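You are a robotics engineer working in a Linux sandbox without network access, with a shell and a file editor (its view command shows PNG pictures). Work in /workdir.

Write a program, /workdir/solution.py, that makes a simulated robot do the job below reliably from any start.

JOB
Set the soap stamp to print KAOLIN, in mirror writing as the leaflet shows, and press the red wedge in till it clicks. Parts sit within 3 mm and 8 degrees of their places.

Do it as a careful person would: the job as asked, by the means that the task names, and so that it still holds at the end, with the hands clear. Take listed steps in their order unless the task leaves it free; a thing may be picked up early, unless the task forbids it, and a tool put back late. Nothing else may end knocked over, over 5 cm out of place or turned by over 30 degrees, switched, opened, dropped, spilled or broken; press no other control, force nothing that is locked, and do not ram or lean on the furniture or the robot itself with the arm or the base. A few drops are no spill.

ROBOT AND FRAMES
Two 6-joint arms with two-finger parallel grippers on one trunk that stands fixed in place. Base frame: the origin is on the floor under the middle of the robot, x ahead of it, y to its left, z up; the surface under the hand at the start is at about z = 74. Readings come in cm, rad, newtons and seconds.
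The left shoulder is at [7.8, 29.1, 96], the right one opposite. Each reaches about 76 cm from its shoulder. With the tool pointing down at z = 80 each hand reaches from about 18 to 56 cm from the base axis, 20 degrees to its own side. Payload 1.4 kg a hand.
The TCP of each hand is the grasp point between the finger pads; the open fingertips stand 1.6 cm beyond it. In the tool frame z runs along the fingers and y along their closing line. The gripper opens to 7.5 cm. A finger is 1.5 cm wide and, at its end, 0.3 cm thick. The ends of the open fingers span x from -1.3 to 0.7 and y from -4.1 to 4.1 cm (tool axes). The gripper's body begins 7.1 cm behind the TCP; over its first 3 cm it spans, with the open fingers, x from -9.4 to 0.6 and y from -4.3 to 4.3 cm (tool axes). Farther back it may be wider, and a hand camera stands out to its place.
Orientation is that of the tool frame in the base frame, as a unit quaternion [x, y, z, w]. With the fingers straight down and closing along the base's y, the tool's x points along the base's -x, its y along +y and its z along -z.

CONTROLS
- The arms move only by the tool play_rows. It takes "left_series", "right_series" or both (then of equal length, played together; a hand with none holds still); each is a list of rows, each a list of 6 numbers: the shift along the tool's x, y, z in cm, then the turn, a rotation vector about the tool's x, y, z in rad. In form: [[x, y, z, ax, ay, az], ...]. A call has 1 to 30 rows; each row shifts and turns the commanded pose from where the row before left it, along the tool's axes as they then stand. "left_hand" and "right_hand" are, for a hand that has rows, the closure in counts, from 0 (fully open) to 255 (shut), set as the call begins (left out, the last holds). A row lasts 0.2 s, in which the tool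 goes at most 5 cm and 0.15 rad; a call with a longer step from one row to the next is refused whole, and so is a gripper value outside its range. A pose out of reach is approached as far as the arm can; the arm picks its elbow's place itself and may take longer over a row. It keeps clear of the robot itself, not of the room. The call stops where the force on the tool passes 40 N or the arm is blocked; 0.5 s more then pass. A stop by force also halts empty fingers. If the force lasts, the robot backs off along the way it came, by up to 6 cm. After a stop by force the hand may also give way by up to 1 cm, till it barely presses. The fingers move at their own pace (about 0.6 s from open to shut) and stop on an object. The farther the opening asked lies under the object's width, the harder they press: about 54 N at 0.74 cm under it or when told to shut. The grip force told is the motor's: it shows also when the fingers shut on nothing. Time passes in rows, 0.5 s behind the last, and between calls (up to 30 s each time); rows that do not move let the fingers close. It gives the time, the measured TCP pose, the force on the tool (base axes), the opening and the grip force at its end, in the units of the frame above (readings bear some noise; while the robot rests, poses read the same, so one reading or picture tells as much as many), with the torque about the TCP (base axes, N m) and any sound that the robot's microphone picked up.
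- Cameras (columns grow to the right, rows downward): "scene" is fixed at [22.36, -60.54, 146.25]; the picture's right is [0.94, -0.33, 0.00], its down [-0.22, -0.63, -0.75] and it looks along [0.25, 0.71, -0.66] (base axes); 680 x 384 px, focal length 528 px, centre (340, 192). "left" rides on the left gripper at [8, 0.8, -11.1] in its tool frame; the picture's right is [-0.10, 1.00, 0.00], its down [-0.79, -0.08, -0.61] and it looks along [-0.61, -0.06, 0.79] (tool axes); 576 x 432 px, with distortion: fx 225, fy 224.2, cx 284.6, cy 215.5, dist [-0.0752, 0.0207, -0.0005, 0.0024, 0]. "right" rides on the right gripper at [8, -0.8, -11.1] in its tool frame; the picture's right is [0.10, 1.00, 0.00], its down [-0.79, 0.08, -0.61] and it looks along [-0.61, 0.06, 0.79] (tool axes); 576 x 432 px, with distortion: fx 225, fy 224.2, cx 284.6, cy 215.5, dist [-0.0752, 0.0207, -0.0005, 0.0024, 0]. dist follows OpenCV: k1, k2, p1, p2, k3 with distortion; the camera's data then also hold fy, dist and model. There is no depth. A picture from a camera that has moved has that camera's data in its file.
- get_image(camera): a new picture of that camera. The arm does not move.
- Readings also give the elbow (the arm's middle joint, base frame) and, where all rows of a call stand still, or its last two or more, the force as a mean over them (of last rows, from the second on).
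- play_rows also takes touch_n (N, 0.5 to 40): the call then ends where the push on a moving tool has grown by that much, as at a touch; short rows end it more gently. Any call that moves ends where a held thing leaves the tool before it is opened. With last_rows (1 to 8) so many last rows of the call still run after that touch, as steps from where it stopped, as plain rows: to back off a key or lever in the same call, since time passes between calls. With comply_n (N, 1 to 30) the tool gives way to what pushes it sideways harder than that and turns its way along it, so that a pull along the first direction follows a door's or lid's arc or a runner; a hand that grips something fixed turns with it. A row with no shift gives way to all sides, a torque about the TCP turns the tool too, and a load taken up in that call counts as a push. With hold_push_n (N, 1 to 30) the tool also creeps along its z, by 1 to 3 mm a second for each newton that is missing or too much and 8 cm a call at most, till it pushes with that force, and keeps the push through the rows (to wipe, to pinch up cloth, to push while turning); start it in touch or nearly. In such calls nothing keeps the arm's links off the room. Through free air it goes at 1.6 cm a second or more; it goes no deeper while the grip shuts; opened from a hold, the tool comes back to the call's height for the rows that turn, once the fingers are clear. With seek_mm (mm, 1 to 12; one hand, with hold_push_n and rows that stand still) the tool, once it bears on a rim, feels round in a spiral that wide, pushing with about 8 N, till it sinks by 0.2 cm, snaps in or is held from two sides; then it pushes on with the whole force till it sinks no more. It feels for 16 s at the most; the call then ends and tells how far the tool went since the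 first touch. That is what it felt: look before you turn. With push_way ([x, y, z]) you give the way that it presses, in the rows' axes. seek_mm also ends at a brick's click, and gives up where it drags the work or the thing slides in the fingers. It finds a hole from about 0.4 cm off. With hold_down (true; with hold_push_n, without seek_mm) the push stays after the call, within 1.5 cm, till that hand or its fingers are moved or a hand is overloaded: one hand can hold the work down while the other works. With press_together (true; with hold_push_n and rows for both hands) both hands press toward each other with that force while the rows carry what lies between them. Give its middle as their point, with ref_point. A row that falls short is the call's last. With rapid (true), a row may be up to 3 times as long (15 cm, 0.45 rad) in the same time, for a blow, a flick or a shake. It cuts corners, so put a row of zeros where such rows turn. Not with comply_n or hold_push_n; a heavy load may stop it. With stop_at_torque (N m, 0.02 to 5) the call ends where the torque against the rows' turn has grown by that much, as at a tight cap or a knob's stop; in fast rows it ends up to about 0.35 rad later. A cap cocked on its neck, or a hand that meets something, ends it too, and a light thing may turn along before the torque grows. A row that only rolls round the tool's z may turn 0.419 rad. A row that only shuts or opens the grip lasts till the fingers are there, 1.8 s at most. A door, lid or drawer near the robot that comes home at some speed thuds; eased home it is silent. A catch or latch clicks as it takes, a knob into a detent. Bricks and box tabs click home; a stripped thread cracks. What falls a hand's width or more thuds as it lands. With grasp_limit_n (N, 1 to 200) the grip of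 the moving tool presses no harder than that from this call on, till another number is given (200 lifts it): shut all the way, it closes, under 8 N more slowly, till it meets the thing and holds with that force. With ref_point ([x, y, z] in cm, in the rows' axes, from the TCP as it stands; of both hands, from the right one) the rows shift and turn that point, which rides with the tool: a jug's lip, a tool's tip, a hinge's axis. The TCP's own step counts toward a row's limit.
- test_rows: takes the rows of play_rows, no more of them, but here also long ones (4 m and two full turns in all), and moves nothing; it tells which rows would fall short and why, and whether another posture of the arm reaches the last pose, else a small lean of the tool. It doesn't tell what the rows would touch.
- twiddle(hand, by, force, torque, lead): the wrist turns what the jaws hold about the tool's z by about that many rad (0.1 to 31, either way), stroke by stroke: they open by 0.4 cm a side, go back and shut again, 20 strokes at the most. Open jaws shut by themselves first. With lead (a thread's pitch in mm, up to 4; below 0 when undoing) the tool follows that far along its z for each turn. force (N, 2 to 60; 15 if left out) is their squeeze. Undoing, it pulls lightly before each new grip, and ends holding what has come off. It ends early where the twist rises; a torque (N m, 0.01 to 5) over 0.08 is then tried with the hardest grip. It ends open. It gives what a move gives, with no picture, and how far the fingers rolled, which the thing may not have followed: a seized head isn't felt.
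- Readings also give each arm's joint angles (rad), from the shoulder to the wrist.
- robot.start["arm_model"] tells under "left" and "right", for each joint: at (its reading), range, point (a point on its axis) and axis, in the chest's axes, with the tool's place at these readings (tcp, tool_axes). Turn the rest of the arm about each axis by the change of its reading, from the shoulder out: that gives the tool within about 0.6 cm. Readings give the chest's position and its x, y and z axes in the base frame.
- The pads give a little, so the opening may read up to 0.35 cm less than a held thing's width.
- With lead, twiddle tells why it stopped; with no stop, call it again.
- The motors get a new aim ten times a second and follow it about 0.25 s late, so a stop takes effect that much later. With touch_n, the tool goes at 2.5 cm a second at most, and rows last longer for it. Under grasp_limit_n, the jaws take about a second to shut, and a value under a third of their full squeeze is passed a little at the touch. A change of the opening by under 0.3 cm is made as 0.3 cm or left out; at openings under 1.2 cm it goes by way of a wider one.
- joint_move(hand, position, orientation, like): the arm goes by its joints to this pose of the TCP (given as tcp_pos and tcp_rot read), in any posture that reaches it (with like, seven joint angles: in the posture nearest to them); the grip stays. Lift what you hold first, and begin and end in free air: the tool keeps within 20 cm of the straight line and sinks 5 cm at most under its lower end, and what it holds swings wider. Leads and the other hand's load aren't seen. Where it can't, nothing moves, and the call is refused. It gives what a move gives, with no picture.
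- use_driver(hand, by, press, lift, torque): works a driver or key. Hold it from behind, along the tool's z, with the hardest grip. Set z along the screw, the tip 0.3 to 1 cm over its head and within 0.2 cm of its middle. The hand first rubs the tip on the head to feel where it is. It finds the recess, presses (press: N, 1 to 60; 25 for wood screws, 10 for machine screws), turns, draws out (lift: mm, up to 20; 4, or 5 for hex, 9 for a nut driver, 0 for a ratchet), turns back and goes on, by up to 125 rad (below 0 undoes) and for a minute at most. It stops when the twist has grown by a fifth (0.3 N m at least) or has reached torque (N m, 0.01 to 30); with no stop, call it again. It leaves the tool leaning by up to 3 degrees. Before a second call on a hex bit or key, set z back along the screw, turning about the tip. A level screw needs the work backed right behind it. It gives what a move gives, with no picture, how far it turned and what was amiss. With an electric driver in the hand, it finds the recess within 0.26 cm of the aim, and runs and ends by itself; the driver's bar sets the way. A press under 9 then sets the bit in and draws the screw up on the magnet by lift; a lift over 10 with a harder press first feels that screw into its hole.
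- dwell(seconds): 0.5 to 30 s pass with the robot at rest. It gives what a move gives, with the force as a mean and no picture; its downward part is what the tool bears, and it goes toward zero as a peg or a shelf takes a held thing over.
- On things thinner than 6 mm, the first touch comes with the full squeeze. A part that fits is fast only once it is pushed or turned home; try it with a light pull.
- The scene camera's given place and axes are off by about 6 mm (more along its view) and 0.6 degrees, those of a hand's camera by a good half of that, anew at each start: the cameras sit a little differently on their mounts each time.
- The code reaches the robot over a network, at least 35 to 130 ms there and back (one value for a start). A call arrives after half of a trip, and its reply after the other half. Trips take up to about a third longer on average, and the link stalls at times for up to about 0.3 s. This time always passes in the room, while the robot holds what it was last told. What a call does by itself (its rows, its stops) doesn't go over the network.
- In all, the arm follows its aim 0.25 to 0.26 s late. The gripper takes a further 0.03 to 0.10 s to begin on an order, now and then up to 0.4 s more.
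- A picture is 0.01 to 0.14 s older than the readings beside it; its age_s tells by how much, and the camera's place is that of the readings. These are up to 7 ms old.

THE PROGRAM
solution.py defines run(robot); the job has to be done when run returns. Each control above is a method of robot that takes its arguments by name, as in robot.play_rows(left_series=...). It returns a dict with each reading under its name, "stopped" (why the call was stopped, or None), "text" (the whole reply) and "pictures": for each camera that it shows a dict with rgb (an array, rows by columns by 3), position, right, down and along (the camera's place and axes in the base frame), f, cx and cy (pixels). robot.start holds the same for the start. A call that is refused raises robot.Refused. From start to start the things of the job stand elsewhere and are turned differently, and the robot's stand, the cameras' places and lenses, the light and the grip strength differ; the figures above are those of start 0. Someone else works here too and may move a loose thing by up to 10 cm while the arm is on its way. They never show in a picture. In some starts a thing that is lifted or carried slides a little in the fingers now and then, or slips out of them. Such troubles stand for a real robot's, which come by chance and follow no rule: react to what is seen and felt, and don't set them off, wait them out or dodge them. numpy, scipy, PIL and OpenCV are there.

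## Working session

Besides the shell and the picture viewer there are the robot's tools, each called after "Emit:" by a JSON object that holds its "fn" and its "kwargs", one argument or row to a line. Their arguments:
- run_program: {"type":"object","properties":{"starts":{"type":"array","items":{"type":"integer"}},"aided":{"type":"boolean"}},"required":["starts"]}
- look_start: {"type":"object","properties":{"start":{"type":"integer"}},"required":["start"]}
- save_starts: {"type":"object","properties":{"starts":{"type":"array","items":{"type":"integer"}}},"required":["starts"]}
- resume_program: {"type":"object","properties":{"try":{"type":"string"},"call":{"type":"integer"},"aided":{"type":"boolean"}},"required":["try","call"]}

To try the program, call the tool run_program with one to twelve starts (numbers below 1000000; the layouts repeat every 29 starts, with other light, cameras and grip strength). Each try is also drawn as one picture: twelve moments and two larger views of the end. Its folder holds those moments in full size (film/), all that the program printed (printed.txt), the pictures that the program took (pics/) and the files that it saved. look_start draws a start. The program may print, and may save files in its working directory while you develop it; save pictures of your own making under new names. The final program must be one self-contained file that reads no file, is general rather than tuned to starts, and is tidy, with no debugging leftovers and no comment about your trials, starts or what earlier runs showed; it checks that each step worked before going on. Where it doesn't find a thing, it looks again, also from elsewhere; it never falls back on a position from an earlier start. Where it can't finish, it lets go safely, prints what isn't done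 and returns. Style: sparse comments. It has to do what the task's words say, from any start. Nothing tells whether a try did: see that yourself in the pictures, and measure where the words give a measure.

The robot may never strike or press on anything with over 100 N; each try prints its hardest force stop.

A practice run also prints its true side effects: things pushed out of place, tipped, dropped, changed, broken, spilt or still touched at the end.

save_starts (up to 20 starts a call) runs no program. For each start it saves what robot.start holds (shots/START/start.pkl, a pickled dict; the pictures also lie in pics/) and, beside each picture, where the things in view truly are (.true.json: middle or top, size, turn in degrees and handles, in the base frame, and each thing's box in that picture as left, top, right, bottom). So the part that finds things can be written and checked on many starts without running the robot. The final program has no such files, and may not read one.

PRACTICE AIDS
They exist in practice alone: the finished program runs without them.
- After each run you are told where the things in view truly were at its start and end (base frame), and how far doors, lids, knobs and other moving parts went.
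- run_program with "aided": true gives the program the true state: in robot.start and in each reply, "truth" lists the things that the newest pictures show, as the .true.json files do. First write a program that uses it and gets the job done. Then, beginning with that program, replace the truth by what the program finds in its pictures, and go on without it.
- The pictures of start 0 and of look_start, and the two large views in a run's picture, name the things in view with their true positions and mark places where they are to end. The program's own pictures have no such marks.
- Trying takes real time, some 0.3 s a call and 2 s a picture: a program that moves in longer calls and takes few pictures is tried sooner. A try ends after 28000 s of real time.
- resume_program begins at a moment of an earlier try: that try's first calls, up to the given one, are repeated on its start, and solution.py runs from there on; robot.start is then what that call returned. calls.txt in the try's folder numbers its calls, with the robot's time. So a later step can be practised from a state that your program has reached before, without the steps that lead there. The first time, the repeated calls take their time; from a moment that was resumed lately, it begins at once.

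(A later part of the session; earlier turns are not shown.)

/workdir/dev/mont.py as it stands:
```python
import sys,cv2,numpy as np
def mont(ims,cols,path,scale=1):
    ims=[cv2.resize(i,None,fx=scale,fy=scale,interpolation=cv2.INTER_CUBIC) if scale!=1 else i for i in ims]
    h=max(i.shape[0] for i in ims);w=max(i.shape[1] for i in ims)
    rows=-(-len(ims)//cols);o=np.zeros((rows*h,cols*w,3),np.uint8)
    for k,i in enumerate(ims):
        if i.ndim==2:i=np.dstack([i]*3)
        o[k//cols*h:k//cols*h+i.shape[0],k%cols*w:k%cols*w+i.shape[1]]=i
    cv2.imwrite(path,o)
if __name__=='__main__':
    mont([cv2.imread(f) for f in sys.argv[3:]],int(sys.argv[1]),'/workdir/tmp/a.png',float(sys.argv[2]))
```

```bash
cd /workdir && cat src/p2_vision.py
```

```text
# ---------------------------------------------------------------- pictures

class View:
    """A hand camera's picture, its colours divided by the table's."""

    def __init__(self, picture):
        self.focal = np.array([picture["f"], picture.get("fy", picture["f"])])
        self.centre = np.array([picture["cx"], picture["cy"]])
        self.dist = np.array(picture.get("dist", np.zeros(5)), float)
        self.read_pose = pose(picture["position"],
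                              np.array([picture["right"], picture["down"], picture["along"]]).T)
        rgb = picture["rgb"].astype(np.float32) + 2
        self.shape = rgb.shape[:2]
        r, g, b = rgb[:self.shape[0] // 2:3, ::3].reshape(-1, 3).T
        woody = (r > g) & (r < 1.4 * g) & (b < 0.92 * g) & (b > 0.55 * g) & (g > 45)
        if woody.sum() < 50:
            woody[:] = True
        tint = np.array([np.median((r / g)[woody]), 1, np.median((b / g)[woody])])
        self.image = rgb / (tint * np.median(g[woody])).astype(np.float32)
        r, g, b = self.image.transpose(2, 0, 1)
        self.yellow = g - b
        self.brassy = (g - b) / (g + 0.05)
        self.ruddy = (r - g) / (r + 0.05)
        self.hidden = np.zeros(self.shape, np.uint8)

    def project(self, points):
        depth = np.maximum(points[..., 2], 0.05)
        x, y = np.clip(points[..., 0] / depth, -3, 3), np.clip(points[..., 1] / depth, -3, 3)
        k1, k2, p1, p2, k3 = self.dist
        r = x * x + y * y
        s = 1 + r * (k1 + r * (k2 + r * k3))
        return np.stack([x * s + 2 * p1 * x * y + p2 * (r + 2 * x * x),
                         y * s + p1 * (r + 2 * y * y) + 2 * p2 * x * y], -1) * self.focal + self.centre

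    def ray(self, pixel):
        K = np.array([[self.focal[0], 0, self.centre[0]], [0, self.focal[1], self.centre[1]], [0, 0, 1]])
        return np.r_[cv2.undistortPoints(np.array([[pixel]], float), K, self.dist).ravel(), 1]

    def sample(self, pixels, image=None, outside=0.0):
        pixels = pixels.astype(np.float32)
        return cv2.remap(self.image if image is None else image, pixels[..., 0], pixels[..., 1],
                         cv2.INTER_LINEAR, borderValue=(outside,) * 4)

    def plane(self, M, xs, ys):
        """The pixels of a grid in the xy plane of M."""
        x, y = np.meshgrid(xs, ys)
        return self.project(apply(M, np.stack([x, y, 0 * x], -1)))

    def steep(self, M, xs, ys, least):
        """Which points of that grid the camera looks down on by more than this angle."""
        x, y = np.meshgrid(xs, ys)
        camera = inv(M)[:3, 3]
        return np.arctan2(camera[2], np.hypot(x - camera[0], y - camera[1])) > least

    def cover(self, mask, points, grow=0):
        hull = cv2.convexHull(np.round(np.clip(self.project(points), -2000, 2000)).astype(np.int32))
        cv2.fillConvexPoly(mask, hull, 1)
        if grow:
            cv2.polylines(mask, [hull], True, 1, 2 * grow)
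        return mask

    def free(self, pixels, mask=None):
        u, v = np.round(pixels[..., 0]).astype(int), np.round(pixels[..., 1]).astype(int)
        inside = (u > 2) & (v > 2) & (u < self.shape[1] - 3) & (v < self.shape[0] - 3)
        mask = self.hidden if mask is None else mask
        return inside & (mask[v * inside, u * inside] == 0)


@dataclass
class Fit:
    pose: np.ndarray
    cost: float
    information: np.ndarray = None
    offset: np.ndarray = None
    total: float = 0.0


def solve_step(J, r, prior, moved):
    information, gradient = J.T @ J, J.T @ r
    return np.linalg.solve(information + prior, gradient - prior @ moved), information, gradient


def settle_fit(M, cost, information, gradient, total=0.0):
    information = information + 1e-2 * np.eye(6)
    return Fit(M, cost, information, np.linalg.solve(information, gradient), total)


# ---------------------------------------------------------------- edges in a picture

def line_marks(a, b, inward, spacing):
    """Rows of (point, direction, inward) along a straight edge."""
    a, b = np.array(a, float), np.array(b, float)
    count = max(1, round(norm(b - a) / spacing))
    return [(a + (b - a) * (k + 0.5) / count, (b - a) / norm(b - a), inward) for k in range(count)]


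def edge_offsets(view, coarse, fine, pixels, normals, reach):
    """Where along each normal the picture rises, and by how much."""
    s = np.arange(-reach - 2, reach + 2.1, 0.5)
    grid = pixels[:, None] + s[:, None] * normals[:, None]
    along = (normals[:, ::-1] * (1, -1))[:, None]
    coarse, fine = (sum(view.sample(grid + k * along, image) for k in (-1, 0, 1)) / 3 for image in (coarse, fine))
    rise = coarse[:, 6:-2] - coarse[:, 2:-6]
    k = (rise * np.exp(-0.5 * (s[4:-4] / reach) ** 2)).argmax(1)
    rows = np.arange(len(k))
    window = fine[rows[:, None], k[:, None] + np.arange(9)]
    share = np.clip((window - window[:, :1]) / np.maximum(window[:, -1:] - window[:, :1], 1e-3), 0, 1)
    return s[k + 8] + 0.25 - 0.5 * share.sum(1), rise[rows, k]


def fit_edges(view, M, marks_for, coarse, fine, prior, reaches, mask):
    """Fits edges that rise inward; the cost is the share of the visible ones that are missing."""
    start = M
    for reach in reaches:
        points, directions, inward = marks_for(inv(M)[:3, 3]).transpose(1, 0, 2)
        pixels = view.project(apply(M, points))
        normals = (view.project(apply(M, points + 0.01 * directions)) - pixels)[:, ::-1] * (1, -1)
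        normals *= np.sign(((view.project(apply(M, points + 0.01 * inward)) - pixels) * normals).sum(1))[:, None]
        normals /= norm(normals, axis=1, keepdims=True) + 1e-9
        shown = np.all([view.free(pixels + k * normals, mask) for k in (-2, 0, 2)], 0)
        if shown.sum() < 12:
            return Fit(M, 1.0)
        points, pixels, normals = points[shown], pixels[shown], normals[shown]
        offsets, rise = edge_offsets(view, coarse, fine, pixels, normals, reach)
        J = jacobian(lambda x: (view.project(apply(M @ step(x), points)) * normals).sum(1), np.zeros(6))
        x = np.zeros(6)
        for spread in (reach, reach / 2, reach / 4):
            weight = (rise > 0.12) / (1 + ((offsets - J @ x) / spread) ** 2) / (0.3 * reach)
            x, information, gradient = solve_step(J * weight[:, None], offsets * weight, prior,
                                                  step_between(start, M))
        cost = 1 - np.mean((rise > 0.12) & (abs(offsets - J @ x) < 0.8))
        M, gradient = M @ step(x), gradient - information @ x
    return settle_fit(M, cost, information, gradient)


def holder_marks(camera):
    marks = []
    for axis, sign in product((0, 1), (-1, 1)):
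        out, across = np.eye(3)[axis] * sign, np.eye(3)[1 - axis] * (FRAME_HALF[1 - axis] - 0.15)
        wall_shown = camera @ out > FRAME_HALF[axis]
        if axis == 1 or sign < 0 or camera @ out > FRAME_HALF[axis] + 3:
            middle = out * FRAME_HALF[axis] + UP * (FRAME_FOOT if wall_shown else RIM)
            marks += line_marks(middle - across, middle + across, UP if wall_shown else -out, 0.25)
    marks += line_marks((STRIPE[0], -1.4, RIM), (STRIPE[0], 1.4, RIM), (-1, 0, 0), 0.35)
    return np.array(marks)


def fit_holder(view, M, prior, mask, reaches=(8, 4, 2, 2)):
    return fit_edges(view, M, holder_marks, view.brassy, view.yellow, prior, reaches, mask)


def finger_marks(opening):
    marks = []
    for side in (-1, 1):
        tip, middle = finger_pieces(opening, side)[:2]
        marks += line_marks(tip[0], tip[2], (0, 0, -1), 0.3) * 3
        marks += line_marks(tip[1], tip[5], (1, 0, 0), 0.25)
        for piece in (tip, middle):
            marks += line_marks(piece[2], piece[6], (0, -side, 0), 0.25)
    return np.array(marks)


def fit_fingers(view, M, opening):
    """The tool's pose in the camera, from the outline of the open fingers."""
    dark = -cv2.cvtColor(view.image, cv2.COLOR_RGB2GRAY)
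    marks = finger_marks(opening)
    prior = np.diag(np.repeat([0.5, 0.003], 3) ** -2.0)
    return fit_edges(view, M, lambda camera: marks, -np.sqrt(-dark), dark, prior, (10, 6, 3, 2, 2),
                     np.zeros_like(view.hidden))


def stripe_shown(view, M):
    pixels = view.plane(M @ pose((0, 0, RIM)), [np.mean(STRIPE[:2])], np.linspace(-1.2, 1.2, 7))
    red = (view.sample(pixels, view.ruddy) > 0.33) & (view.sample(pixels, view.brassy) < 0.25)
    return np.mean(red & view.free(pixels)) > 0.5


HOLDER_GRID = 0.4


@lru_cache(None)
def holder_templates():
    axis = np.arange(-18, 19) * HOLDER_GRID
    gx, gy = np.meshgrid(axis, axis)
    templates = []
    for angle in deg(np.arange(0, 360, 6)):
        x, y = gx * np.cos(angle) + gy * np.sin(angle), gy * np.cos(angle) - gx * np.sin(angle)
        beyond = np.maximum(abs(x) - FRAME_HALF[0], abs(y) - FRAME_HALF[1])
        brass = np.clip(-beyond / HOLDER_GRID + 0.5, 0, 1) - ((beyond > 0.4) & (beyond < 1.4))
        red = (x > PATCH[0]) & (beyond < 0)
        templates.append((angle, (brass * (1 - red)).astype(np.float32), red.astype(np.float32)))
    return templates


def holder_guess(view, M, half):
    """The likeliest pose of the holder on the table within half of M, and how well it matches."""
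    xs, ys = (np.arange(-h - 7.2, h + 7.3, HOLDER_GRID) for h in half)
    pixels = view.plane(M @ pose((0, 0, RIM - 0.3)), xs, ys)
    shown = view.free(pixels) & view.steep(M, xs, ys, deg(30))
    red = (np.clip(view.sample(pixels, view.ruddy) / 0.2 - 1.5, 0, 1) * shown
           * (view.sample(pixels, view.brassy) < 0.2)).astype(np.float32)
    brass = (np.clip(view.sample(pixels, view.brassy) / 0.15 - 1.2, 0, 1) * shown).astype(np.float32)
    best = (-1, M)
    for angle, brass_shape, red_shape in holder_templates():
        score = (cv2.matchTemplate(brass, brass_shape, cv2.TM_CCORR)
                 + 2 * np.minimum(cv2.matchTemplate(red, red_shape, cv2.TM_CCORR), 20)) / 240
        _, top, _, (column, row) = cv2.minMaxLoc(score)
        if top > best[0]:
            best = (top, M @ pose((xs[column + 18], ys[row + 18], 0)) @ spin(angle))
    return best[1], best[0]


# ---------------------------------------------------------------- blocks in a picture

TEXEL, BLUR = 0.03, 0.57
TINTS = {"face": (0.23, 0.24, 0.27), "letter": (1.18, 1.28, 1.37), "flank": (0.56, 0.59, 0.58),
         "ochre": (0.7, 0.56, 0.26), "red": (0.69, 0.255, 0.28)}
COLOUR_AXES = np.array([[0.35, 0.35, 0.35], [0.9, -0.9, 0], [0.35, 0.35, -0.7]], np.float32).T


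@lru_cache(None)
def glyph_texture(name):
    x, y = np.meshgrid(np.arange(-25, 26) * TEXEL, np.arange(-35, 36) * TEXEL)
    return np.clip(0.5 - glyph_distance(name, x, y) / (1.5 * TEXEL), 0, 1).astype(np.float32)


class Patch:
    """Compares the picture round one block with a drawing of that block."""

    def __init__(self, view, name, M, margin=6, mask=None, alone=True):
        self.view = view
        pixels = view.project(apply(M, outline(name)))
        self.low = np.maximum(np.floor(pixels.min(0)).astype(int) - margin, 0)
        high = np.minimum(np.ceil(pixels.max(0)).astype(int) + margin + 1, view.shape[::-1])
        self.window = np.s_[self.low[1]:high[1], self.low[0]:high[0]]
        self.image = view.image[self.window]
        self.open = ((view.hidden if mask is None else mask)[self.window] == 0).astype(np.float32)
        self.alone = alone
        self.size = self.image.shape[1::-1]
        self.u, self.v = (np.arange(n, dtype=np.float32) for n in self.size)

    def polygon(self, corners):
        edge = np.roll(corners, -1, 0) - corners
        edge /= norm(edge, axis=1, keepdims=True) + 1e-6
        e, c = edge[:, :, None, None], corners[:, :, None, None]
        depth = (self.u - c[:, 0]) * e[:, 1] - (self.v[:, None] - c[:, 1]) * e[:, 0]
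        inside = np.clip(depth + 0.5, 0, 1)
        return np.maximum(inside[0] + inside[2] - 1, 0) * np.maximum(inside[1] + inside[3] - 1, 0)

    def glyph(self, name, M, z):
        corners = box_corners((25 * TEXEL, 35 * TEXEL), z, z)[:4]
        pixels = (self.view.project(apply(M, corners)) - self.low) * 3 + 1
        H = cv2.getPerspectiveTransform(np.float32([(0, 0), (50, 0), (50, 70), (0, 70)]), np.float32(pixels))
        return cv2.warpPerspective(glyph_texture(name), H, (3 * self.size[0], 3 * self.size[1]))

    def layers(self, name, M):
        """How much of each pixel every face covers, then the letter's top and its flanks."""
        corners, faces = solid(name)
        points = apply(M, corners)
        pixels = (self.view.project(points) - self.low).astype(np.float32)
        a, b, c = (points[faces[:, i]] for i in range(3))
        shown = (np.cross(b - a, c - b) * a).sum(1) < 0
        out = np.zeros((*self.size[::-1], len(faces) + 2), np.float32)
        for k in np.flatnonzero(shown):
            out[..., k] = self.polygon(pixels[faces[k]])
        if name != WEDGE and shown[0]:
            top, middle, foot = (self.glyph(name, M, SIZE[name][2] / 2 - RELIEF * k) for k in (0, 0.5, 1))
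            whole = cv2.resize(np.maximum(np.maximum(top, middle), foot), self.size, interpolation=cv2.INTER_AREA)
            out *= (1 - whole)[..., None]
            out[..., -2] = cv2.resize(top, self.size, interpolation=cv2.INTER_AREA)
            out[..., -1] = whole - out[..., -2]
        return cv2.GaussianBlur(out, (5, 5), BLUR)

    def explain(self, name, layers, weight):
        """The backdrop and the colours that fit these layers best."""
        body = layers.sum(2)
        around = (body < 0.02).astype(np.float32) + 1e-6
        near, far = (cv2.GaussianBlur(np.dstack([self.image * around[..., None], around]), (0, 0), s)
                     for s in (1.5, 5))
        mix = near + 0.02 * far
        backdrop = mix[..., :3] / mix[..., 3:]
        n = layers.shape[2]
        tints = ["red"] * n if name == WEDGE else ["face"] + ["ochre"] * (n - 3) + ["letter", "flank"]
        usual = np.array([TINTS[t] for t in tints], np.float32)
        A = layers.reshape(-1, n) * weight.reshape(-1, 1)
        b = (self.image - backdrop * (1 - body)[..., None]).reshape(-1, 3) * weight.reshape(-1, 1)
        guess = A @ usual
        usual = usual * np.clip((guess * b).sum() / ((guess * guess).sum() + 1e-6), 0.2, 2)
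        hold = 1.0 + 0.004 * body.sum()
        colours = np.linalg.solve(A.T @ A + hold * np.eye(n), A.T @ b + hold * usual).astype(np.float32)
        return backdrop, colours, usual

    @staticmethod
    def paint(layers, backdrop, colours):
        return layers @ colours + backdrop * (1 - layers.sum(2, keepdims=True))

    def fit(self, name, M, prior, rounds=7):
        start, weight = M, self.open
        pixel = norm(M[:3, 3]) / self.view.focal[0]
        nudges = np.array([0.2, 0.2, 0.2, 0.15, 0.15, 0.15]) * pixel
        for k in range(rounds):
            layers = self.layers(name, M)
            backdrop, colours, usual = self.explain(name, layers, weight)
            drawn = self.paint(layers, backdrop, colours)
            level = float(usual[0, 0] / TINTS["red" if name == WEDGE else "face"][0])
            error = (self.image - drawn) @ COLOUR_AXES / level
            square = (error ** 2).sum(2)
            weight = self.open / np.sqrt(1 + square / (0.3 if k < 2 else 0.12) ** 2)
            J = np.stack([(self.paint(self.layers(name, M @ step(h * e)), backdrop, colours) - drawn)
                          @ COLOUR_AXES / (h * level) for h, e in zip(nudges, np.eye(6))], -1)
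            scale = weight[..., None] / 0.15
            x, information, gradient = solve_step((J * scale[..., None]).reshape(-1, 6).astype(float),
                                                  (error * scale).ravel(), prior, step_between(start, M))
            size = max(norm(x[:3]), norm(x[3:])) / pixel
            if k == rounds - 1 or (size < 0.1 and k > 1):
                break
            M = M @ step(x * min(1, 3 / size))
        total = (self.open * np.log1p(square / 0.1 ** 2)).sum()
        self.drawn = drawn
        cost = self.misfit(name, M, layers, self.paint(layers, backdrop, usual), square) if level > 0.35 else 1.0
        return settle_fit(M, cost, information, gradient, total)

    def misfit(self, name, M, layers, expected, square):
        """Under 0.15 where the drawing is right, over 0.2 where it is wrong or mostly hidden."""
        body = layers.sum(2)
        corners = self.view.project(apply(M, outline(name))).astype(np.float32)
        if (body * self.open).sum() < 0.5 * cv2.contourArea(cv2.convexHull(corners)) + 10:
            return 1.0
        seen = cv2.dilate(body, np.ones((3, 3))) * self.open
        error = np.sqrt(np.average(np.minimum(square, 0.3), weights=seen))
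        if name == WEDGE:
            red = (self.view.ruddy[self.window] > 0.35) & (self.view.brassy[self.window] < 0.25)
            ring = cv2.dilate(body, np.ones((9, 9))) * (1 - cv2.dilate(body, np.ones((3, 3)))) * self.open
            unlike = 1 - np.average(red, weights=seen * body ** 4) + self.alone * (red * ring).sum() / (ring.sum() + 1)
        else:
            face = layers[..., [0, -2, -1]].sum(2)
            side = (body - face) ** 8 * self.open
            unlike = (side * (self.view.brassy[self.window] < 0.2)).sum() / (side.sum() + 5)
            if (face * self.open).sum() > 0.1 * body.sum():
                (a, b), (_, c) = np.cov(self.image[..., 2].ravel(), expected[..., 2].ravel(),
                                        aweights=(face ** 4 * self.open).ravel()) + 1e-6
                unlike += 1 - b / np.sqrt(a * c) * min(1, abs(b) / c / 0.6)
        return float(np.hypot(error, 0.6 * unlike))


LETTER_GRID, LETTER_TURNS = 0.1, deg(np.arange(0, 360, 6))


@lru_cache(None)
def letter_templates():
    axis = np.arange(-11, 12) * LETTER_GRID
    gx, gy = np.meshgrid(axis, axis)
    keys, shapes, masks = [], [], []
    for name, angle in product(STROKES, LETTER_TURNS):
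        if name in SYMMETRIC and angle >= np.pi:
            continue
        x, y = gx * np.cos(angle) + gy * np.sin(angle), gy * np.cos(angle) - gx * np.sin(angle)
        mask = ((abs(x) < SIZE[name][0] / 2 - 0.05) & (abs(y) < 0.93)).ravel().astype(float)
        shape = np.clip(0.5 - glyph_distance(name, x, y) / 0.24, 0, 1).ravel()
        shape = (shape - shape @ mask / mask.sum()) * mask
        keys.append((name, angle))
        shapes.append(shape / norm(shape))
        masks.append(mask)
    return keys, np.array(shapes, np.float32), np.array(masks, np.float32)


def letter_guesses(view, M, reach=9, most=6, names=STROKES):
    """Likely (name, pose) of a letter block standing near M, a level frame at a block's middle."""
    keys, shapes, masks = letter_templates()
    axis = np.arange(-11 - reach, 12 + reach) * LETTER_GRID
    top = view.sample(view.plane(M @ pose((0, 0, 1.17)), axis, axis), outside=1.0)[..., 2]
    windows = np.lib.stride_tricks.sliding_window_view(np.ascontiguousarray(top), (23, 23)).reshape(-1, 529)
    count = masks.sum(1)
    spread = np.maximum(windows ** 2 @ masks.T - (windows @ masks.T) ** 2 / count, 0)
    score = windows @ shapes.T / np.sqrt(spread + 0.01 * count)
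    best, guesses = score.max(0), []
    for k in np.argsort(-best) if best.max() > 0.55 else []:
        name, angle = keys[k]
        if best[k] < best.max() - 0.3 or len(guesses) == most:
            break
        period = np.pi if name in SYMMETRIC else 2 * np.pi
        if name in names and all(name != n or abs(wrap(angle - a, period)) > 0.8 for n, a, _ in guesses):
            row, column = divmod(score[:, k].argmax(), 2 * reach + 1)
            shift = ((column - reach) * LETTER_GRID, (row - reach) * LETTER_GRID, 0)
            guesses.append((name, angle, M @ pose(shift) @ spin(angle)))
    return [(name, guess) for name, _, guess in guesses]


def block_spots(view, M, half, mask):
    """Level frames, at the height of M, on the small things that stand out from the table."""
    grid = 0.25
    xs, ys = (np.arange(-h - 3, h + 3.1, grid) for h in half)
    pixels = view.plane(M, xs, ys)
    blue = np.ascontiguousarray(view.image[..., 2])
    table = cv2.morphologyEx(cv2.blur(blue, (7, 7)), cv2.MORPH_CLOSE, np.ones((61, 61)))
    dark = np.clip((0.72 - blue / np.minimum(table, 1.1)) / 0.2, 0, 1)
    shown = (view.free(pixels, mask) & view.steep(M, xs, ys, deg(32))).astype(np.float32)
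    dark = view.sample(pixels, dark) * shown
    radius = np.hypot(*np.mgrid[-13:14, -13:14]) * grid
    kernels = [k.astype(np.float32) / k.sum() for k in (radius < 1.1, (radius > 2.3) & (radius < 3.2))]
    middle, ring = (cv2.filter2D(dark, -1, k) / (cv2.filter2D(shown, -1, k) + 0.02) for k in kernels)
    score = cv2.GaussianBlur(middle - ring, (0, 0), 1.5) * (cv2.filter2D(shown, -1, kernels[0]) > 0.9)
    rows, columns = np.nonzero((score > 0.3) & (score == cv2.dilate(score, np.ones((11, 11)))))
    return [M @ pose((xs[c], ys[r], 0)) for r, c in zip(rows, columns)]


def wedge_guesses(view, M, reach=1.6):
    axis = np.arange(-reach, reach, 0.1)
    pixels = view.plane(M, axis, axis)
    rows, columns = np.nonzero((view.sample(pixels, view.ruddy) > 0.4) & (view.sample(pixels, view.brassy) < 0.25))
    if len(rows) < 120:
        return []
    middle = M @ pose((axis[columns].mean(), axis[rows].mean(), 0))
    return [(WEDGE, middle @ spin(angle)) for angle in deg([0, 45, 90, 135])]


def identify(view, M, prior, mask):
    """The part that stands at M as (name, fit), or None where that isn't clear."""
    guesses = wedge_guesses(view, M @ pose((0, 0, -0.15))) or letter_guesses(view, M)
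    if not guesses or view.free(view.project(apply(guesses[0][1], outline(WEDGE))), mask).sum() < 7:
        return None
    patch = Patch(view, *guesses[0], margin=7, mask=mask)
    tried = []
    for name, guess in guesses:
        tried.append((name, patch.fit(name, guess, prior, 4)))
        if len(tried) == 2 and name != WEDGE and min(fit.cost for _, fit in tried) > 0.4:
            return None
    tried.sort(key=lambda t: t[1].total)
    name, fit = tried[0]
    period = np.pi if name in SYMMETRIC else 2 * np.pi
    rivals = [f.total for n, f in tried if n != name or abs(wrap(heading(inv(fit.pose) @ f.pose), period)) > 0.4]
    if fit.cost > 0.2 or min(rivals, default=np.inf) < 1.06 * fit.total:
        return None
    return name, patch.fit(name, fit.pose, prior, 4)
```

```bash
cd /workdir && cat dev/lib.py dev/ylib.py dev/lay.py dev/mk.sh; cat dev/e5.py | head -60
```

```text
import glob,pickle,sys,time,json
sys.path.insert(0,'/workdir/dev')
from mont import mont
for _f in sorted(glob.glob('/workdir/src/p*.py')): exec(compile(open(_f).read(),_f,'exec'))
np.set_printoptions(precision=3,suppress=True,linewidth=170)
def short(n): return 'wedge' if 'wedge' in n else 'holder' if n=='stamp holder' else n.split()[1].upper() if n.startswith('letter') else None
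def truth_poses(tr):
    o={}
    for t in tr or []:
        n=short(t['name'])
        if n:o[n]=pose([*t['centre'][:2],74 if n=='holder' else 74+SIZE[n][2]/2])@spin(deg(t['yaw']))
    return o
def show(im): return np.clip(im*np.array([185,155,110.]),0,255).astype(np.uint8)[...,::-1]
def pics(pat):
    for f in sorted(glob.glob('/workdir/runs/'+pat+'/log.pkl')):
        for i,l in enumerate(pickle.load(open(f,'rb'))['pics']):
            if l['cam']!='scene': l['run']=f.split('/')[-2];l['i']=i;yield l
def tcp(st,h): return pose(st[h+'_tcp_pos'],Rotation.from_quat(st[h+'_tcp_rot']).as_matrix())
def starts():
    for k in range(29): yield k,pickle.load(open(f'/workdir/shots/{k}/start.pkl','rb'))
def mask_hand(v,T,w):
    M=inv(v.read_pose)@T
    for s in(-1,1):
        for p in finger_pieces(w,s): v.cover(v.hidden,apply(M,p),4)
    v.hidden[int(v.centre[1])+45:,90:490]=1

import pickle
np.set_printoptions(precision=2,suppress=True,linewidth=170)
BASE={'left':np.array([6.,30,96]),'right':np.array([6.,-30,96])}
BAND=np.array([10,24,20,17,17,15])*1e-3
GRAV=np.array([0,10,-8,7,0,0])*1e-3
def short(n): return 'wedge' if 'wedge' in n else 'holder' if n=='stamp holder' else n.split()[1].upper() if n.startswith('letter') else None
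def tposes(tr):
    return {short(t['name']):pose([*t['centre'][:2],74 if short(t['name'])=='holder' else t['centre'][2]])@spin(deg(t['yaw'])) for t in tr or [] if short(t['name'])}
def tline(tr,names): return ' | '.join('%s %s y%s t%s'%(short(t['name']),t['centre'],t['yaw'],t['tilt']) for t in tr if short(t['name']) in names)
LOG=[]
class A:
    def __init__(s,robot,h):
        s.r,s.h,s.b=robot,h,BASE[h];s.last=robot.start;s.cmd=s.meas();s.bias=-GRAV.copy()
    def meas(s): return pose(s.last[s.h+'_tcp_pos'],Rotation.from_quat(s.last[s.h+'_tcp_rot']).as_matrix())
    def q(s): return inverse(s.b,s.meas())
    def play(s,Ts,hand=None,**k):
        rows=[];P=s.cmd
        for T in Ts:
            d=step_between(P,T);n=int(max(1,np.ceil(norm(d[:3])/4),np.ceil(norm(d[3:])/.13)))
            for i in range(n):
                Q=P@step(step_between(P,T)/(n-i));rows.append([float(v) for v in step_between(P,Q)]);P=Q
        if hand is not None:k[s.h+'_hand']=hand
        while rows:
            s.last=s.r.play_rows(**{s.h+'_series':rows[:30]},**k);rows=rows[30:]
            ex=s.extra()
            if ex:print('  TEXT',ex)
        s.cmd=P;return s.last
    def extra(s): return [l for l in s.last['text'].split('\n') if not l.startswith(('left_','right_','time','chest','truth')) and 'joints allow' not in l]
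    def travel(s,T,hand=None):
        a,b=inverse(s.b,s.cmd),inverse(s.b,T);n=int(abs(b-a).max()/.08)+1
        s.play([forward(s.b,a+(b-a)*i/n) for i in range(1,n+1)]+[T],hand)
    def approach(s,T,rise=1.5,beyond=0,**k):
        q=inverse(s.b,T);up=inverse(s.b,pose((0,0,1))@T)-q
        sg=np.where(abs(up)>2e-3,-np.sign(up),1)
        sg[0]=1
        b=sg*BAND
        z=np.r_[np.arange(rise,-beyond-1e-6,-.5)]
        if z[-1]>-beyond+1e-6:z=np.r_[z,-beyond]
        Q=[inverse(s.b,pose((0,0,h))@T)+s.bias for h in z]
        path=[Q[0]-2.5*b,Q[0]-2.5*b,Q[0]-b,Q[0],Q[0]+b]+[u+b for u in Q[1:]]+[Q[-1]+b]*2
        s.play([forward(s.b,u) for u in path],**k)
        return q-s.q()
    def settle(s,T,rise=1.5,tol=.05,n=4):
        for i in range(n):
            e=s.approach(T,rise);s.bias+=e*(1 if i==0 else .7)
            d=s.meas()[:3,3]-T[:3,3]
            print('  settle',d,(e*1000).round(),'bias',(s.bias*1000).round())
            if norm(d[:2])<tol and abs(d[2])<2*tol:break
    def pic(s,tag=''):
        r=s.r.get_image(camera=s.h);p=r['pictures'][s.h];s.truth=r.get('truth')
        LOG.append(dict(tag=tag,cam=s.h,pic=p,truth=s.truth,state={a:b for a,b in s.last.items() if a not in('truth','pictures')},cmd=s.cmd))
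        return View(p)
    def F(s): return 'F %s w %s g %s t %s stop %s'%(s.last[s.h+'_wrist_force'],s.last[s.h+'_gripper_width'],s.last[s.h+'_grasp_force'],s.last['time_s'],s.last['stopped'])
PRIOR=np.diag(1/np.array([1,1,.6,.05,.05,.5])**2)
def see(a,n,B,reach=20):
    v=a.pic(n);M=inv(v.read_pose)@B
    if n==WEDGE:
        ax=np.arange(-2.,2.,.1);im=v.sample(v.plane(M,ax,ax));m=(im[...,0]>1.6*im[...,1]);ys,xs=np.nonzero(m);G=M@pose((ax[xs].mean(),ax[ys].mean(),0))
    else:
        G=[g[1] for g in letter_guesses(v,M,reach=reach,most=8) if g[0]==n][0]
        if n in SYMMETRIC and (M[:3,0]@G[:3,0])<0:G=G@spin(np.pi)
    f=Patch(v,n,G).fit(n,G,PRIOR,12);print('  see',n,round(f.cost,3))
    return v.read_pose@f.pose
def save(): pickle.dump(dict(pics=LOG,moves=[]),open('log.pkl','wb'))
def follow(s,Ts,hand=None,dz=.6,**k):
    """deadband-compensated path from the measured pose"""
    P=s.meas();Q=[inverse(s.b,P)]
    for T in Ts:
        d=step_between(P,T);n=int(max(1,np.ceil(norm(d[:3])/dz),np.ceil(norm(d[3:])/.1)))
        for i in range(n):
            P=P@step(step_between(P,T)/(n-i));Q.append(inverse(s.b,P))
    b=np.clip(inverse(s.b,s.cmd)-Q[0]-s.bias,-BAND,BAND);path=[]
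    for u,v in zip(Q,Q[1:]):
        nb=np.where(abs(v-u)>3e-4,np.sign(v-u)*BAND,b)
        if abs(nb-b).max()>.008:path.append(u+s.bias+nb)
        b=nb;path.append(v+s.bias+b)
    s.play([forward(s.b,u) for u in path+path[-1:]],hand,**k)
    print('  follow err',s.meas()[:3,3]-P[:3,3],((Q[-1]-s.q())*1000).round())
A.follow=follow
def qread(s):
    j=s.last[s.h+'_joint angles'];k=-1 if s.h=='left' else 1
    return np.array([k*j[0],j[1],j[3],j[4],k*(j[5]-np.pi/2),k*j[6]])
A.qr=qread
def raw(s,path,**k):
    rows=[];P=s.cmd
    for u in path:
        Q=forward(s.b,u);rows.append([float(v) for v in step_between(P,Q)]);P=Q
    s.last=s.r.play_rows(**{s.h+'_series':rows},**k);s.cmd=P
    if s.extra():print('TEXT',s.extra())
A.raw=raw
from lib import *
import os
def layout(k):
    o={}
    for c in('scene','left','right'):
        for t in json.load(open(f'/workdir/shots/{k}/pics/000_{c}.true.json'))['things']: o[t['name']]=t
    return o
if __name__=='__main__':
  for k in range(29):
    tp=truth_poses(layout(k).values())
    print(k,' '.join('%s(%.0f,%.0f,%.0f)'%(n[0] if n!='holder' else 'H',*tp[n][:2,3],np.degrees(heading(tp[n]))) if n in tp else n+'?' for n in('holder',)+ORDER))
#!/bin/bash
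# usage: mk.sh extra-files...   builds solution.py from src + extras
cd /workdir; cat src/p*.py "$@" > solution.py
HP=np.array([[0,y,1.2,.6] for y in(-2,2)]+[[x,y,z,r] for y in(-3.5,3.5) for x,z,r in((-1.5,-2,2),(-2,-6,3),(-7,-6.5,2.7))]+[[-4.4,0,z,4.6] for z in(-11,-16,-21,-25)]+[[8,0,-11.1,2.6],[4,0,-12,1.6]])
def clear(T,tr):
    P=HP[:,:3]@T[:3,:3].T+T[:3,3];r=HP[:,3]
    e=tr['off']
    d=(P[:,2]-r-78.3).min()+1.
    for x,y,R,top in((53.3,-26,2.9,86),(47.3,47.5,2,92),(66.3,-36,2,92),(47.3,33,2.4,78.5),(56.3,31.5,2.5,79.5),(64.8,31.5,2.5,79.5),(55,-50,7,92)):
        d=min(d,(np.hypot(np.maximum(np.hypot(P[:,0]-x-e[0],P[:,1]-y-e[1])-R,0),np.maximum(P[:,2]-top,0))-r).min()-1.5)
    d=min(d,((66+e[0]+(P[:,2]-74)*.55-P[:,0])-r).min(),np.maximum(P[:,0]-r-15,P[:,2]-r-94).min())
    return d
def reach(h,T):
    return ok(ik(h,T),.06)
def high(h,T):
    for dz in(94,):
        for back in np.arange(0,20,1.):
            for t in np.arange(0,.9,.05):
                U=T.copy();U[2,3]=max(dz,T[2,3]);d=U[:3,3]-BASE[h];d[2]=0;d/=np.linalg.norm(d)
                U[:3,3]-=back*d;U[:3,:3]=rv(t*np.cross(d,[0,0,1.]))@U[:3,:3]
                if reach(h,U):return U
def run(robot):
    x=X(robot);rng=np.random.default_rng(int(abs(robot.start['left_tcp_pos'][0]*100)))
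    tr={t['name']:t for t in robot.start['truth']}
    tr['off']=np.array(tr['mould tube']['centre'][:2])-[53.3,-26]
    park={h:pose([26,s*38,98],down(0,10)) for h,s in(('left',1),('right',-1))}
    for h in park:x.go(h,jpath(h,x.cmd[h],park[h]),hand=150);
    def visit(h,T,tag):
        U=high(h,T)
        if U is None:return False
        cur=high(h,x.cmd[h])
        path=jpath(h,x.cmd[h],cur)+jpath(h,cur,U)+jpath(h,U,T)
        if min(clear(P,tr) for P in path)<0 or not all(ok(ik(h,P)) for P in path):return False
        x.go(h,path,quiet=True,tail=2)
        if extra(x.last):print(extra(x.last));raise SystemExit
        x.pic(h,tag);return True
    try:
      for h,s in(('left',1),('right',-1)):
        x.pic(h,'park')
        for p,yaw,tilt in(([32,20,96],-25,5),([32,0,96],-45,5),([46,22,96],-10,20),([44,0,96],-25,20),([56,12,95],-20,32)):
            visit(h,pose([p[0],s*p[1],p[2]],down(s*yaw,tilt)),'survey')
        names=[n for n in tr if 'letter' in n or 'wedge' in n]+['stamp holder']*5
        for n in names:
            c=np.array(tr[n]['centre'])
            for _ in range(60):
                R=down(rng.uniform(-150,150),rng.uniform(-10,40))
                p=c+[0,0,1.]-R@[rng.uniform(0,3.5),0,rng.uniform(3.5,7)]
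                T=pose(p,R)
                if reach(h,T) and clear(T,tr)>0 and p[2]>80 and visit(h,T,n):break
        U=high(h,x.cmd[h]);x.go(h,jpath(h,x.cmd[h],U)+jpath(h,U,park[h]),quiet=True)
    except SystemExit: pass
    x.save();print(len(x.log))
```

```bash
cd /workdir && cat dev/t9.py dev/t10.py dev/t11.py dev/t8.py dev/t7.py dev/e12.py; python3 dev/lay.py
```

```text
from lib import *
from scipy.optimize import least_squares,minimize
D=pickle.load(open('tmp/fits.pkl','rb'))
BASE={'left':np.array([6.,30,96]),'right':np.array([6.,-30,96])}
G={}
for d in D:
    if len(d['fits'])<2 and not any(f[0]==HOLDER for f in d['fits']):continue
    ray=lambda f:np.r_[inv(f[1])[:3,3]-(0,0,3.4*(f[0]==HOLDER)),0,0,0]
    W=[np.linalg.cholesky(inv(inv(f[3])+np.outer(ray(f),ray(f))*.02**2+np.diag([.03,.03,.02,.015,.015,.014] if f[0]!=HOLDER else [.03,.03,.03,.01,.005,.005])**2)).T for f in d['fits']]
    def res(x):
        C=inv(d['read']@step(x))
        return np.concatenate([w@(step_between(f[1],C@f[5])-f[4]-(.013 if f[0]!=HOLDER else -.012)*ray(f)) for w,f in zip(W,d['fits'])]+[x/np.array([3,3,3,.15,.15,.15])])
    r=least_squares(res,np.zeros(6),loss='soft_l1',f_scale=2);chi=(r.fun**2).sum()/max(len(r.fun)-12,3)
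    if chi>3:continue
    d['e']=r.x;d['cov']=inv(r.jac.T@r.jac);d['chi']=chi
    b=BASE[d['h']];q=inverse(b,d['T']);d['q']=q;mount=inv(d['T'])@d['read'];F0=forward(b,q)@mount
    d['J']=jacobian(lambda x:step_between(F0,forward(b,q+x)@mount),np.zeros(6))
    d['Jb']=jacobian(lambda x:step_between(F0,pose(b)@step(x)@pose(-b)@F0),np.zeros(6))
    d['Jt']=jacobian(lambda x:step_between(F0,forward(b,q)@step(x)@mount),np.zeros(6))
    # gravity levers
    zc=lambda x:(forward(b,q+x)@pose((-4,0,-12)))[2,3:4]
    tau=-jacobian(zc,np.zeros(6))[0];d['tau']=tau
    d['sg']=np.clip((inverse(b,d['cmd'])-q)/.012,-1,1)
    G.setdefault((d['run'],d['h']),[]).append(d)
print({k:len(v) for k,v in G.items()},np.median([d['chi'] for v in G.values() for d in v]))
print('meas sd',np.median([np.sqrt(np.diag(d['cov'])) for v in G.values() for d in v],0))
for k,v in G.items():print(k,np.mean([d['e'] for d in v],0),np.std([d['e'] for d in v],0))
pickle.dump(G,open('tmp/G.pkl','wb'))
from lib import *
from scipy.optimize import minimize
G=pickle.load(open('tmp/G.pkl','rb'))
def feats(d):
    J=d['J'];o={}
    for j in range(6):o['off%d'%j]=J[:,[j]]
    for j in (1,2,3,4):o['sag%d'%j]=J[:,[j]]*d['tau'][j]/(30 if j<3 else 8)
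    o['gain']=J*(d['q']-[0,.5,1.7,.8,0,0]);o['back']=J*d['sg']
    o['sin']=np.c_[J*np.sin(2*d['q']),J*np.cos(2*d['q'])]
    o['mountp']=np.eye(6)[:,:3];o['mountr']=np.eye(6)[:,3:]
    o['basep']=d['Jb'][:,:3];o['baser']=d['Jb'][:,3:];o['toolr']=d['Jt'][:,3:]
    return o
names=list(feats(next(iter(G.values()))[0]))+['viewq','viewp','viewr']
s0=np.log([.3 if n in('mountp','basep') else .05 if n=='viewp' else .01 for n in names])
data=[]
for k,v in G.items():
    if len(v)<6:continue
    F=[feats(d) for d in v];K=[]
    from scipy.linalg import block_diag as bd
    for n in names[:-3]:A=np.vstack([f[n] for f in F]);K.append(A@A.T)
    K+=[bd(*[d['J']@d['J'].T for d in v]),bd(*[np.diag([1,1,1,0,0,0.])]*len(v)),bd(*[np.diag([0,0,0,1,1,1.])]*len(v))]
    data.append((k,F,np.array(K),bd(*[d['cov'] for d in v]),np.concatenate([d['e'] for d in v])))
def nll(s):
    t=0;g=0*s;w=np.exp(2*s)
    for k,F,K,R,y in data:
        S=R+np.tensordot(w,K,1);Si=inv(S);a=Si@y;t+=.5*(y@a+np.linalg.slogdet(S)[1]);g+=w*np.einsum('kij,ij->k',K,Si-np.outer(a,a))
    return t,g
r=minimize(nll,s0,jac=True,method='L-BFGS-B',bounds=[(-9,1)]*len(s0));print(r.fun)
for n,s in zip(names,r.x):print(n,round(np.exp(s),4),end='; ')
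print();w=np.exp(2*r.x)
for k,F,K,R,y in data:
    a=np.linalg.solve(R+np.tensordot(w,K,1),y)
    th={n:w[i]*np.vstack([f[n] for f in F]).T@a for i,n in enumerate(names[:-3])}
    print(k,'off',np.concatenate([th['off%d'%j] for j in range(6)]),'sag',np.concatenate([th['sag%d'%j] for j in (1,2,3,4)]),'mp',th['mountp'],'back',th['back'],'toolr',th['toolr'],'gain',th['gain'])
from lib import *
from scipy.optimize import least_squares
D=pickle.load(open('tmp/fits.pkl','rb'));R=[]
for d in D:
    if len(d['fits'])<5:continue
    def res(x):
        C=inv(d['read']@step(x));o=[]
        for f in d['fits']:
            a=(f[1]@step(f[4]))[:3,3];b=(C@f[5])[:3,3]
            if f[0]==HOLDER:a=apply(f[1],(0,0,3.4));b=apply(C@f[5],(0,0,3.4))
            o+=[(a/norm(a)-b/norm(b))/.002]
        return np.r_[np.concatenate(o),x/np.array([1.5,1.5,1.5,.07,.07,.07])]
    r=least_squares(res,np.zeros(6),loss='soft_l1');C=inv(d['read']@step(r.x))
    for k,f in enumerate(d['fits']):
        P=C@f[5];M=f[1]@step(f[4]);e=step_between(P,M);sd=np.sqrt(np.diag(inv(f[3])))
        cam=inv(P)[:3,3];az=np.arctan2(cam[1],cam[0]);tl=turn([0,0,-az])@e[3:]
        R.append((f[0],d['run'],d['h'],norm(P[:3,3]),norm(r.fun[3*k:3*k+3])*2,100*(norm(M[:3,3])/norm(P[:3,3])-1),*np.degrees(tl),100*norm(sd[:3])/norm(P[:3,3]),*np.degrees(sd[3:])))
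def rep(k,sel):
    A=np.array([r[3:] for r in R if sel(r)])
    if len(A):print(k,len(A),'med',np.median(A,0).round(1),'mad',(1.48*np.median(abs(A-np.median(A,0)),0))[2:6].round(1))
print('dist, bearing mrad, depth%, tilt about toward-cam, tilt about across, yaw, sd depth%, sd rot')
for n in list(SIZE)+[HOLDER]:rep(n,lambda r:r[0]==n)
for k in sorted({r[1:3] for r in R}):rep(k,lambda r:r[1:3]==k and r[0]!=HOLDER)
for a,b in((0,20),(20,26),(26,34),(34,70)):rep((a,b),lambda r:a<r[3]<b and r[0]!=HOLDER)
from lib import *
hp=np.diag(1/np.array([1,1,1,.07,.07,.2])**2);bp=np.diag(1/np.array([1,1,1,.07,.07,.5])**2)
D=[];bad=[];miss=[];t0=time.time()
for l in list(pics('005*'))+list(pics('009*')):
    tp=truth_poses(l['truth'])
    v=View(l['pic']);h=l['cam'];T=tcp(l['state'],h);w=l['state'][h+'_gripper_width'];mask_hand(v,T,w)
    C=inv(v.read_pose);fits=[];mask=v.hidden.copy()
    G,sc=holder_guess(v,C@pose((45,0,74)),(25,35))
    if sc>.6:
        f=fit_holder(v,G,hp,v.hidden)
        if f.cost<.3 and stripe_shown(v,f.pose):fits.append((HOLDER,f));v.cover(mask,apply(f.pose,outline(HOLDER)),2)
    for M in block_spots(v,C@pose((45,5,75.2)),(27,40),mask):
        r=identify(v,M,bp,mask)
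        if r:fits.append(r)
        else:
            p=(v.read_pose@M)[:3,3];n=min(tp,key=lambda n:norm(tp[n][:3,3]-p))
            if norm(tp[n][:3,3]-p)<3:miss.append((n,norm(M[:3,3])))
    ok=[]
    for n,f in fits:
        d=step_between(C@tp[n],f.pose) if n in tp else np.full(6,99.)
        if n in SYMMETRIC and abs(d[5])>1.57:tp[n]=tp[n]@spin(np.pi);d=step_between(C@tp[n],f.pose)
        if norm(d[:2])<2+.15*norm(f.pose[:3,3]) and abs(d[5])<.35:ok.append((n,f.pose,f.cost,f.information,f.offset,tp[n]))
        else:
            u=np.clip(v.project(f.pose[:3,3]).astype(int),0,(575,431));im=np.pad(l['pic']['rgb'],((30,30),(30,30),(0,0)))[u[1]:u[1]+60,u[0]:u[0]+60,::-1]
            im=cv2.resize(im,(150,150),interpolation=cv2.INTER_CUBIC);cv2.putText(im,'%s %.2f %.0f'%(n,f.cost,norm(f.pose[:3,3])),(2,14),0,.5,(255,255,255),1);bad.append((f.cost,im))
    D.append(dict(run=l['run'],h=h,read=v.read_pose,T=T,cmd=l['cmd'][h],fits=ok,tag=l['tag'],st=l['state']))
pickle.dump(D,open('tmp/fits.pkl','wb'))
A=np.array([(norm(f[1][:3,3]),f[2]) for d in D for f in d['fits'] if f[0]!=HOLDER])
print(time.time()-t0,len(D),len(A),len(bad),len(miss));print('dist',np.percentile(A[:,0],[10,50,90]),'cost',np.percentile(A[:,1],[10,50,90,97]),'miss dist',np.percentile([m[1] for m in miss],[10,50,90]))
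bad.sort(key=lambda b:b[0]);mont([b[1] for b in bad[:50]],10,'tmp/a.png');print(np.array([b[0] for b in bad])[::5])
from lib import *
prior=np.diag(1/np.array([1,1,1,.07,.07,.2])**2)
o=[];out=[]
for l in list(pics('005*'))+list(pics('009*')):
    tp=truth_poses(l['truth'])
    v=View(l['pic']);h=l['cam'];mask_hand(v,tcp(l['state'],h),l['state'][h+'_gripper_width'])
    C=inv(v.read_pose);t=time.time()
    G,sc=holder_guess(v,C@pose((45,0,74)),(25,35));t1=time.time()-t
    f=fit_holder(v,G,prior,v.hidden);t2=time.time()-t-t1
    d=step_between(C@tp[HOLDER],f.pose) if HOLDER in tp else np.full(6,99.)
    good=norm(d[:2])<3.5 and abs(d[5])<.2
    out.append((l['run'],l['i'],sc,f.cost,good,HOLDER in tp,norm(f.pose[:3,3])))
    if (good!=(sc>.45 and f.cost<.4)) and (sc>.3):
        print(l['run'],l['i'],'%.2f %.2f'%(sc,f.cost),d,'%.2f %.2f'%(t1,t2))
        im=l['pic']['rgb'][...,::-1].copy()
        for u in v.project(apply(f.pose,holder_marks(inv(f.pose)[:3,3])[:,0])): cv2.circle(im,tuple(np.round(u).astype(int)),1,(0,255,0),-1)
        cv2.putText(im,'%.2f %.2f %d'%(sc,f.cost,good),(3,22),0,.8,(255,255,255),2);o.append(im)
a=np.array([x[2:] for x in out],float);g=a[:,2]>0
print(len(a),g.sum(),a[:,3].sum());print('good score',np.sort(a[g,0])[::6],'\ncost',np.sort(a[g,1])[::6],'\nbad score',np.sort(a[~g,0])[::-1][:12],'\ncost',np.sort(a[~g,1])[:12])
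mont(o[:16],4,'tmp/a.png',.65)
def run(robot):
    import re
    a=A(robot,'left');o=A(robot,'right');o.travel(pose([26,-38,98],facing(0,.17)))
    rng=np.random.default_rng(0);out=[]
    a.travel(pose([40,15,90],facing(-.4,.1)))
    for k in range(260):
        for _ in range(200):
            y=rng.uniform(-15,40);z=rng.choice([76.5,79,83,88,95]);R=facing(rng.uniform(-2.8,2.2),rng.uniform(-.3,.7))
            S=pose([38,y,z],R);E=pose([12,y,z],R)
            if joint_room(inverse(a.b,S))>.05 and joint_room(inverse(a.b,pose([24,y,z],R)))>.05:break
        qa,qb=inverse(a.b,a.cmd),inverse(a.b,S);Ts=[a.cmd]+[forward(a.b,qa+(qb-qa)*i/4) for i in(1,2,3,4)]+[pose([x,y,z],R) for x in np.arange(36,11,-1.)]
        r=robot.test_rows(left_series=[[float(v) for v in step_between(p,q)] for p,q in zip(Ts,Ts[1:])])
        out.append((Ts[1:],r['text']))
        if k<3:print(r)
    pickle.dump(out,open('body.pkl','wb'))
0 H(28,6,-178) N(48,14,-176) I(43,-1,41) L(49,-2,-149) O(62,3,-46) A(48,24,64) K(38,-9,-153) w(49,-12,-163)
1 H(32,3,71) N(62,-6,10) I(57,0,-6) L(48,-3,158) O(51,-9,54) A(54,3,22) K(45,2,8) w(41,25,-41)
2 H(36,-4,89) N(44,3,-163) I(49,10,-178) L(52,7,159) O(52,-15,-46) A(56,10,170) K(54,2,-110) w(62,5,66)
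3 H(41,18,157) N(36,28,-126) I(52,11,-18) L(53,25,42) O(63,7,-10) A(53,32,-171) K(59,20,179) w(39,-0,-9)
4 H(51,7,-12) N(41,4,-123) I(49,-9,-39) L(63,1,5) O(43,-1,142) A(38,17,-42) K(35,-7,-160) w(55,15,115)
5 H(56,21,66) N(51,32,-40) I(44,-8,57) L(34,17,13) O(52,6,-39) A(49,-8,-171) K(59,-9,-15) w(54,-2,-166)
6 H(44,6,-99) N(54,8,69) I(59,-14,-109) L(34,30,-108) O(61,18,145) A(34,15,178) K(45,16,82) w(58,13,-43)
7 H(48,8,-179) N(41,-1,120) I(33,-5,-93) L(54,-6,-79) O(62,18,105) A(49,21,-122) K(37,1,-165) w(42,25,-16)
8 H(46,6,-128) N(57,16,39) I(58,-4,98) L(34,-12,-5) O(45,-15,-52) A(60,23,-107) K(35,-0,-106) w(60,6,13)
9 H(44,6,-97) N(49,15,141) I(63,9,-124) L(53,3,-25) O(54,24,134) A(49,19,-177) K(46,-6,9) w(34,3,-47)
10 H(34,-2,25) N(40,20,49) I(54,9,115) L(47,30,64) O(55,31,-153) A(38,40,-117) K(39,9,-136) w(51,22,147)
11 H(52,5,-101) N(42,-10,151) I(50,-5,-95) L(44,-17,-115) O(34,-20,-120) A(43,-4,0) K(55,-23,-4) w(38,-7,3)
12 H(63,2,-98) N(52,13,-121) I(48,17,84) L(56,33,89) O(36,16,-133) A(58,14,-119) K(46,26,36) w(39,28,-78)
13 H(40,-10,-21) N(33,5,5) I(54,-4,-154) L(53,12,150) O(34,-19,131) A(58,-11,123) K(38,0,6) w(56,18,-132)
14 H(49,-3,-33) N(52,-20,87) I(40,8,147) L(60,-3,-12) O(38,-1,136) A(42,21,-72) K(49,16,-33) w(47,-24,91)
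15 H(39,9,-14) N(24,18,61) I(41,25,-79) L(50,11,-112) O(61,10,-66) A(42,36,82) K(43,-14,-131) w(28,11,17)
16 H(36,-18,66) N(70,2,-173) I(52,-3,94) L(49,0,64) O(43,-4,88) A(52,19,-57) K(38,8,-111) w(35,16,-177)
17 H(35,-13,27) N(30,16,-6) I(38,5,69) L(44,-3,179) O(55,9,177) A(46,2,-31) K(59,2,-143) w(54,2,-58)
18 H(40,24,179) N(47,11,-134) I(31,16,-178) L(60,15,150) O(35,30,87) A(52,18,-95) K(55,-2,127) w(45,16,-115)
19 H(59,2,121) N(48,18,149) I(47,7,168) L(56,25,150) O(40,17,-25) A(47,22,-168) K(52,14,76) w(52,-10,-144)
20 H(30,18,112) N(33,6,-85) I(61,10,-33) L(62,28,-16) O(36,-0,170) A(44,-4,-136) K(30,-12,85) w(54,9,-130)
21 H(46,12,106) N(35,36,151) I(59,10,-1) L(28,29,115) O(32,0,-152) A(56,0,-88) K(45,2,136) w(37,21,150)
22 H(30,19,82) N(47,-4,126) I(59,11,113) L(62,6,-136) O(44,-12,75) A(45,6,104) K(53,-15,76) w(61,14,-84)
23 H(45,-1,78) N(48,-17,-12) I(60,-19,174) L(40,17,82) O(54,12,-141) A(63,-8,73) K(54,2,44) w(34,2,-165)
24 H(54,16,-92) N(45,7,92) I(50,-6,-69) L(67,18,92) O(48,1,-108) A(39,34,0) K(64,23,-26) w(58,28,-43)
25 H(25,10,88) N(35,17,46) I(45,-14,25) L(49,-1,155) O(59,10,-51) A(40,24,2) K(50,-13,-54) w(41,-18,-137)
26 H(55,17,157) N(48,3,-160) I(55,-12,-96) L(45,14,-120) O(41,10,25) A(35,-0,-98) K(52,-9,-180) w(45,-6,-35)
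27 H(54,16,152) N(39,14,97) I(45,5,125) L(60,32,53) O(53,8,-124) A(42,21,171) K(70,10,-63) w(55,-7,48)
28 H(35,8,128) N(45,5,153) I(52,5,92) L(49,16,-45) O(32,18,-179) A(30,28,-34) K(56,15,69) w(29,-12,0)
```

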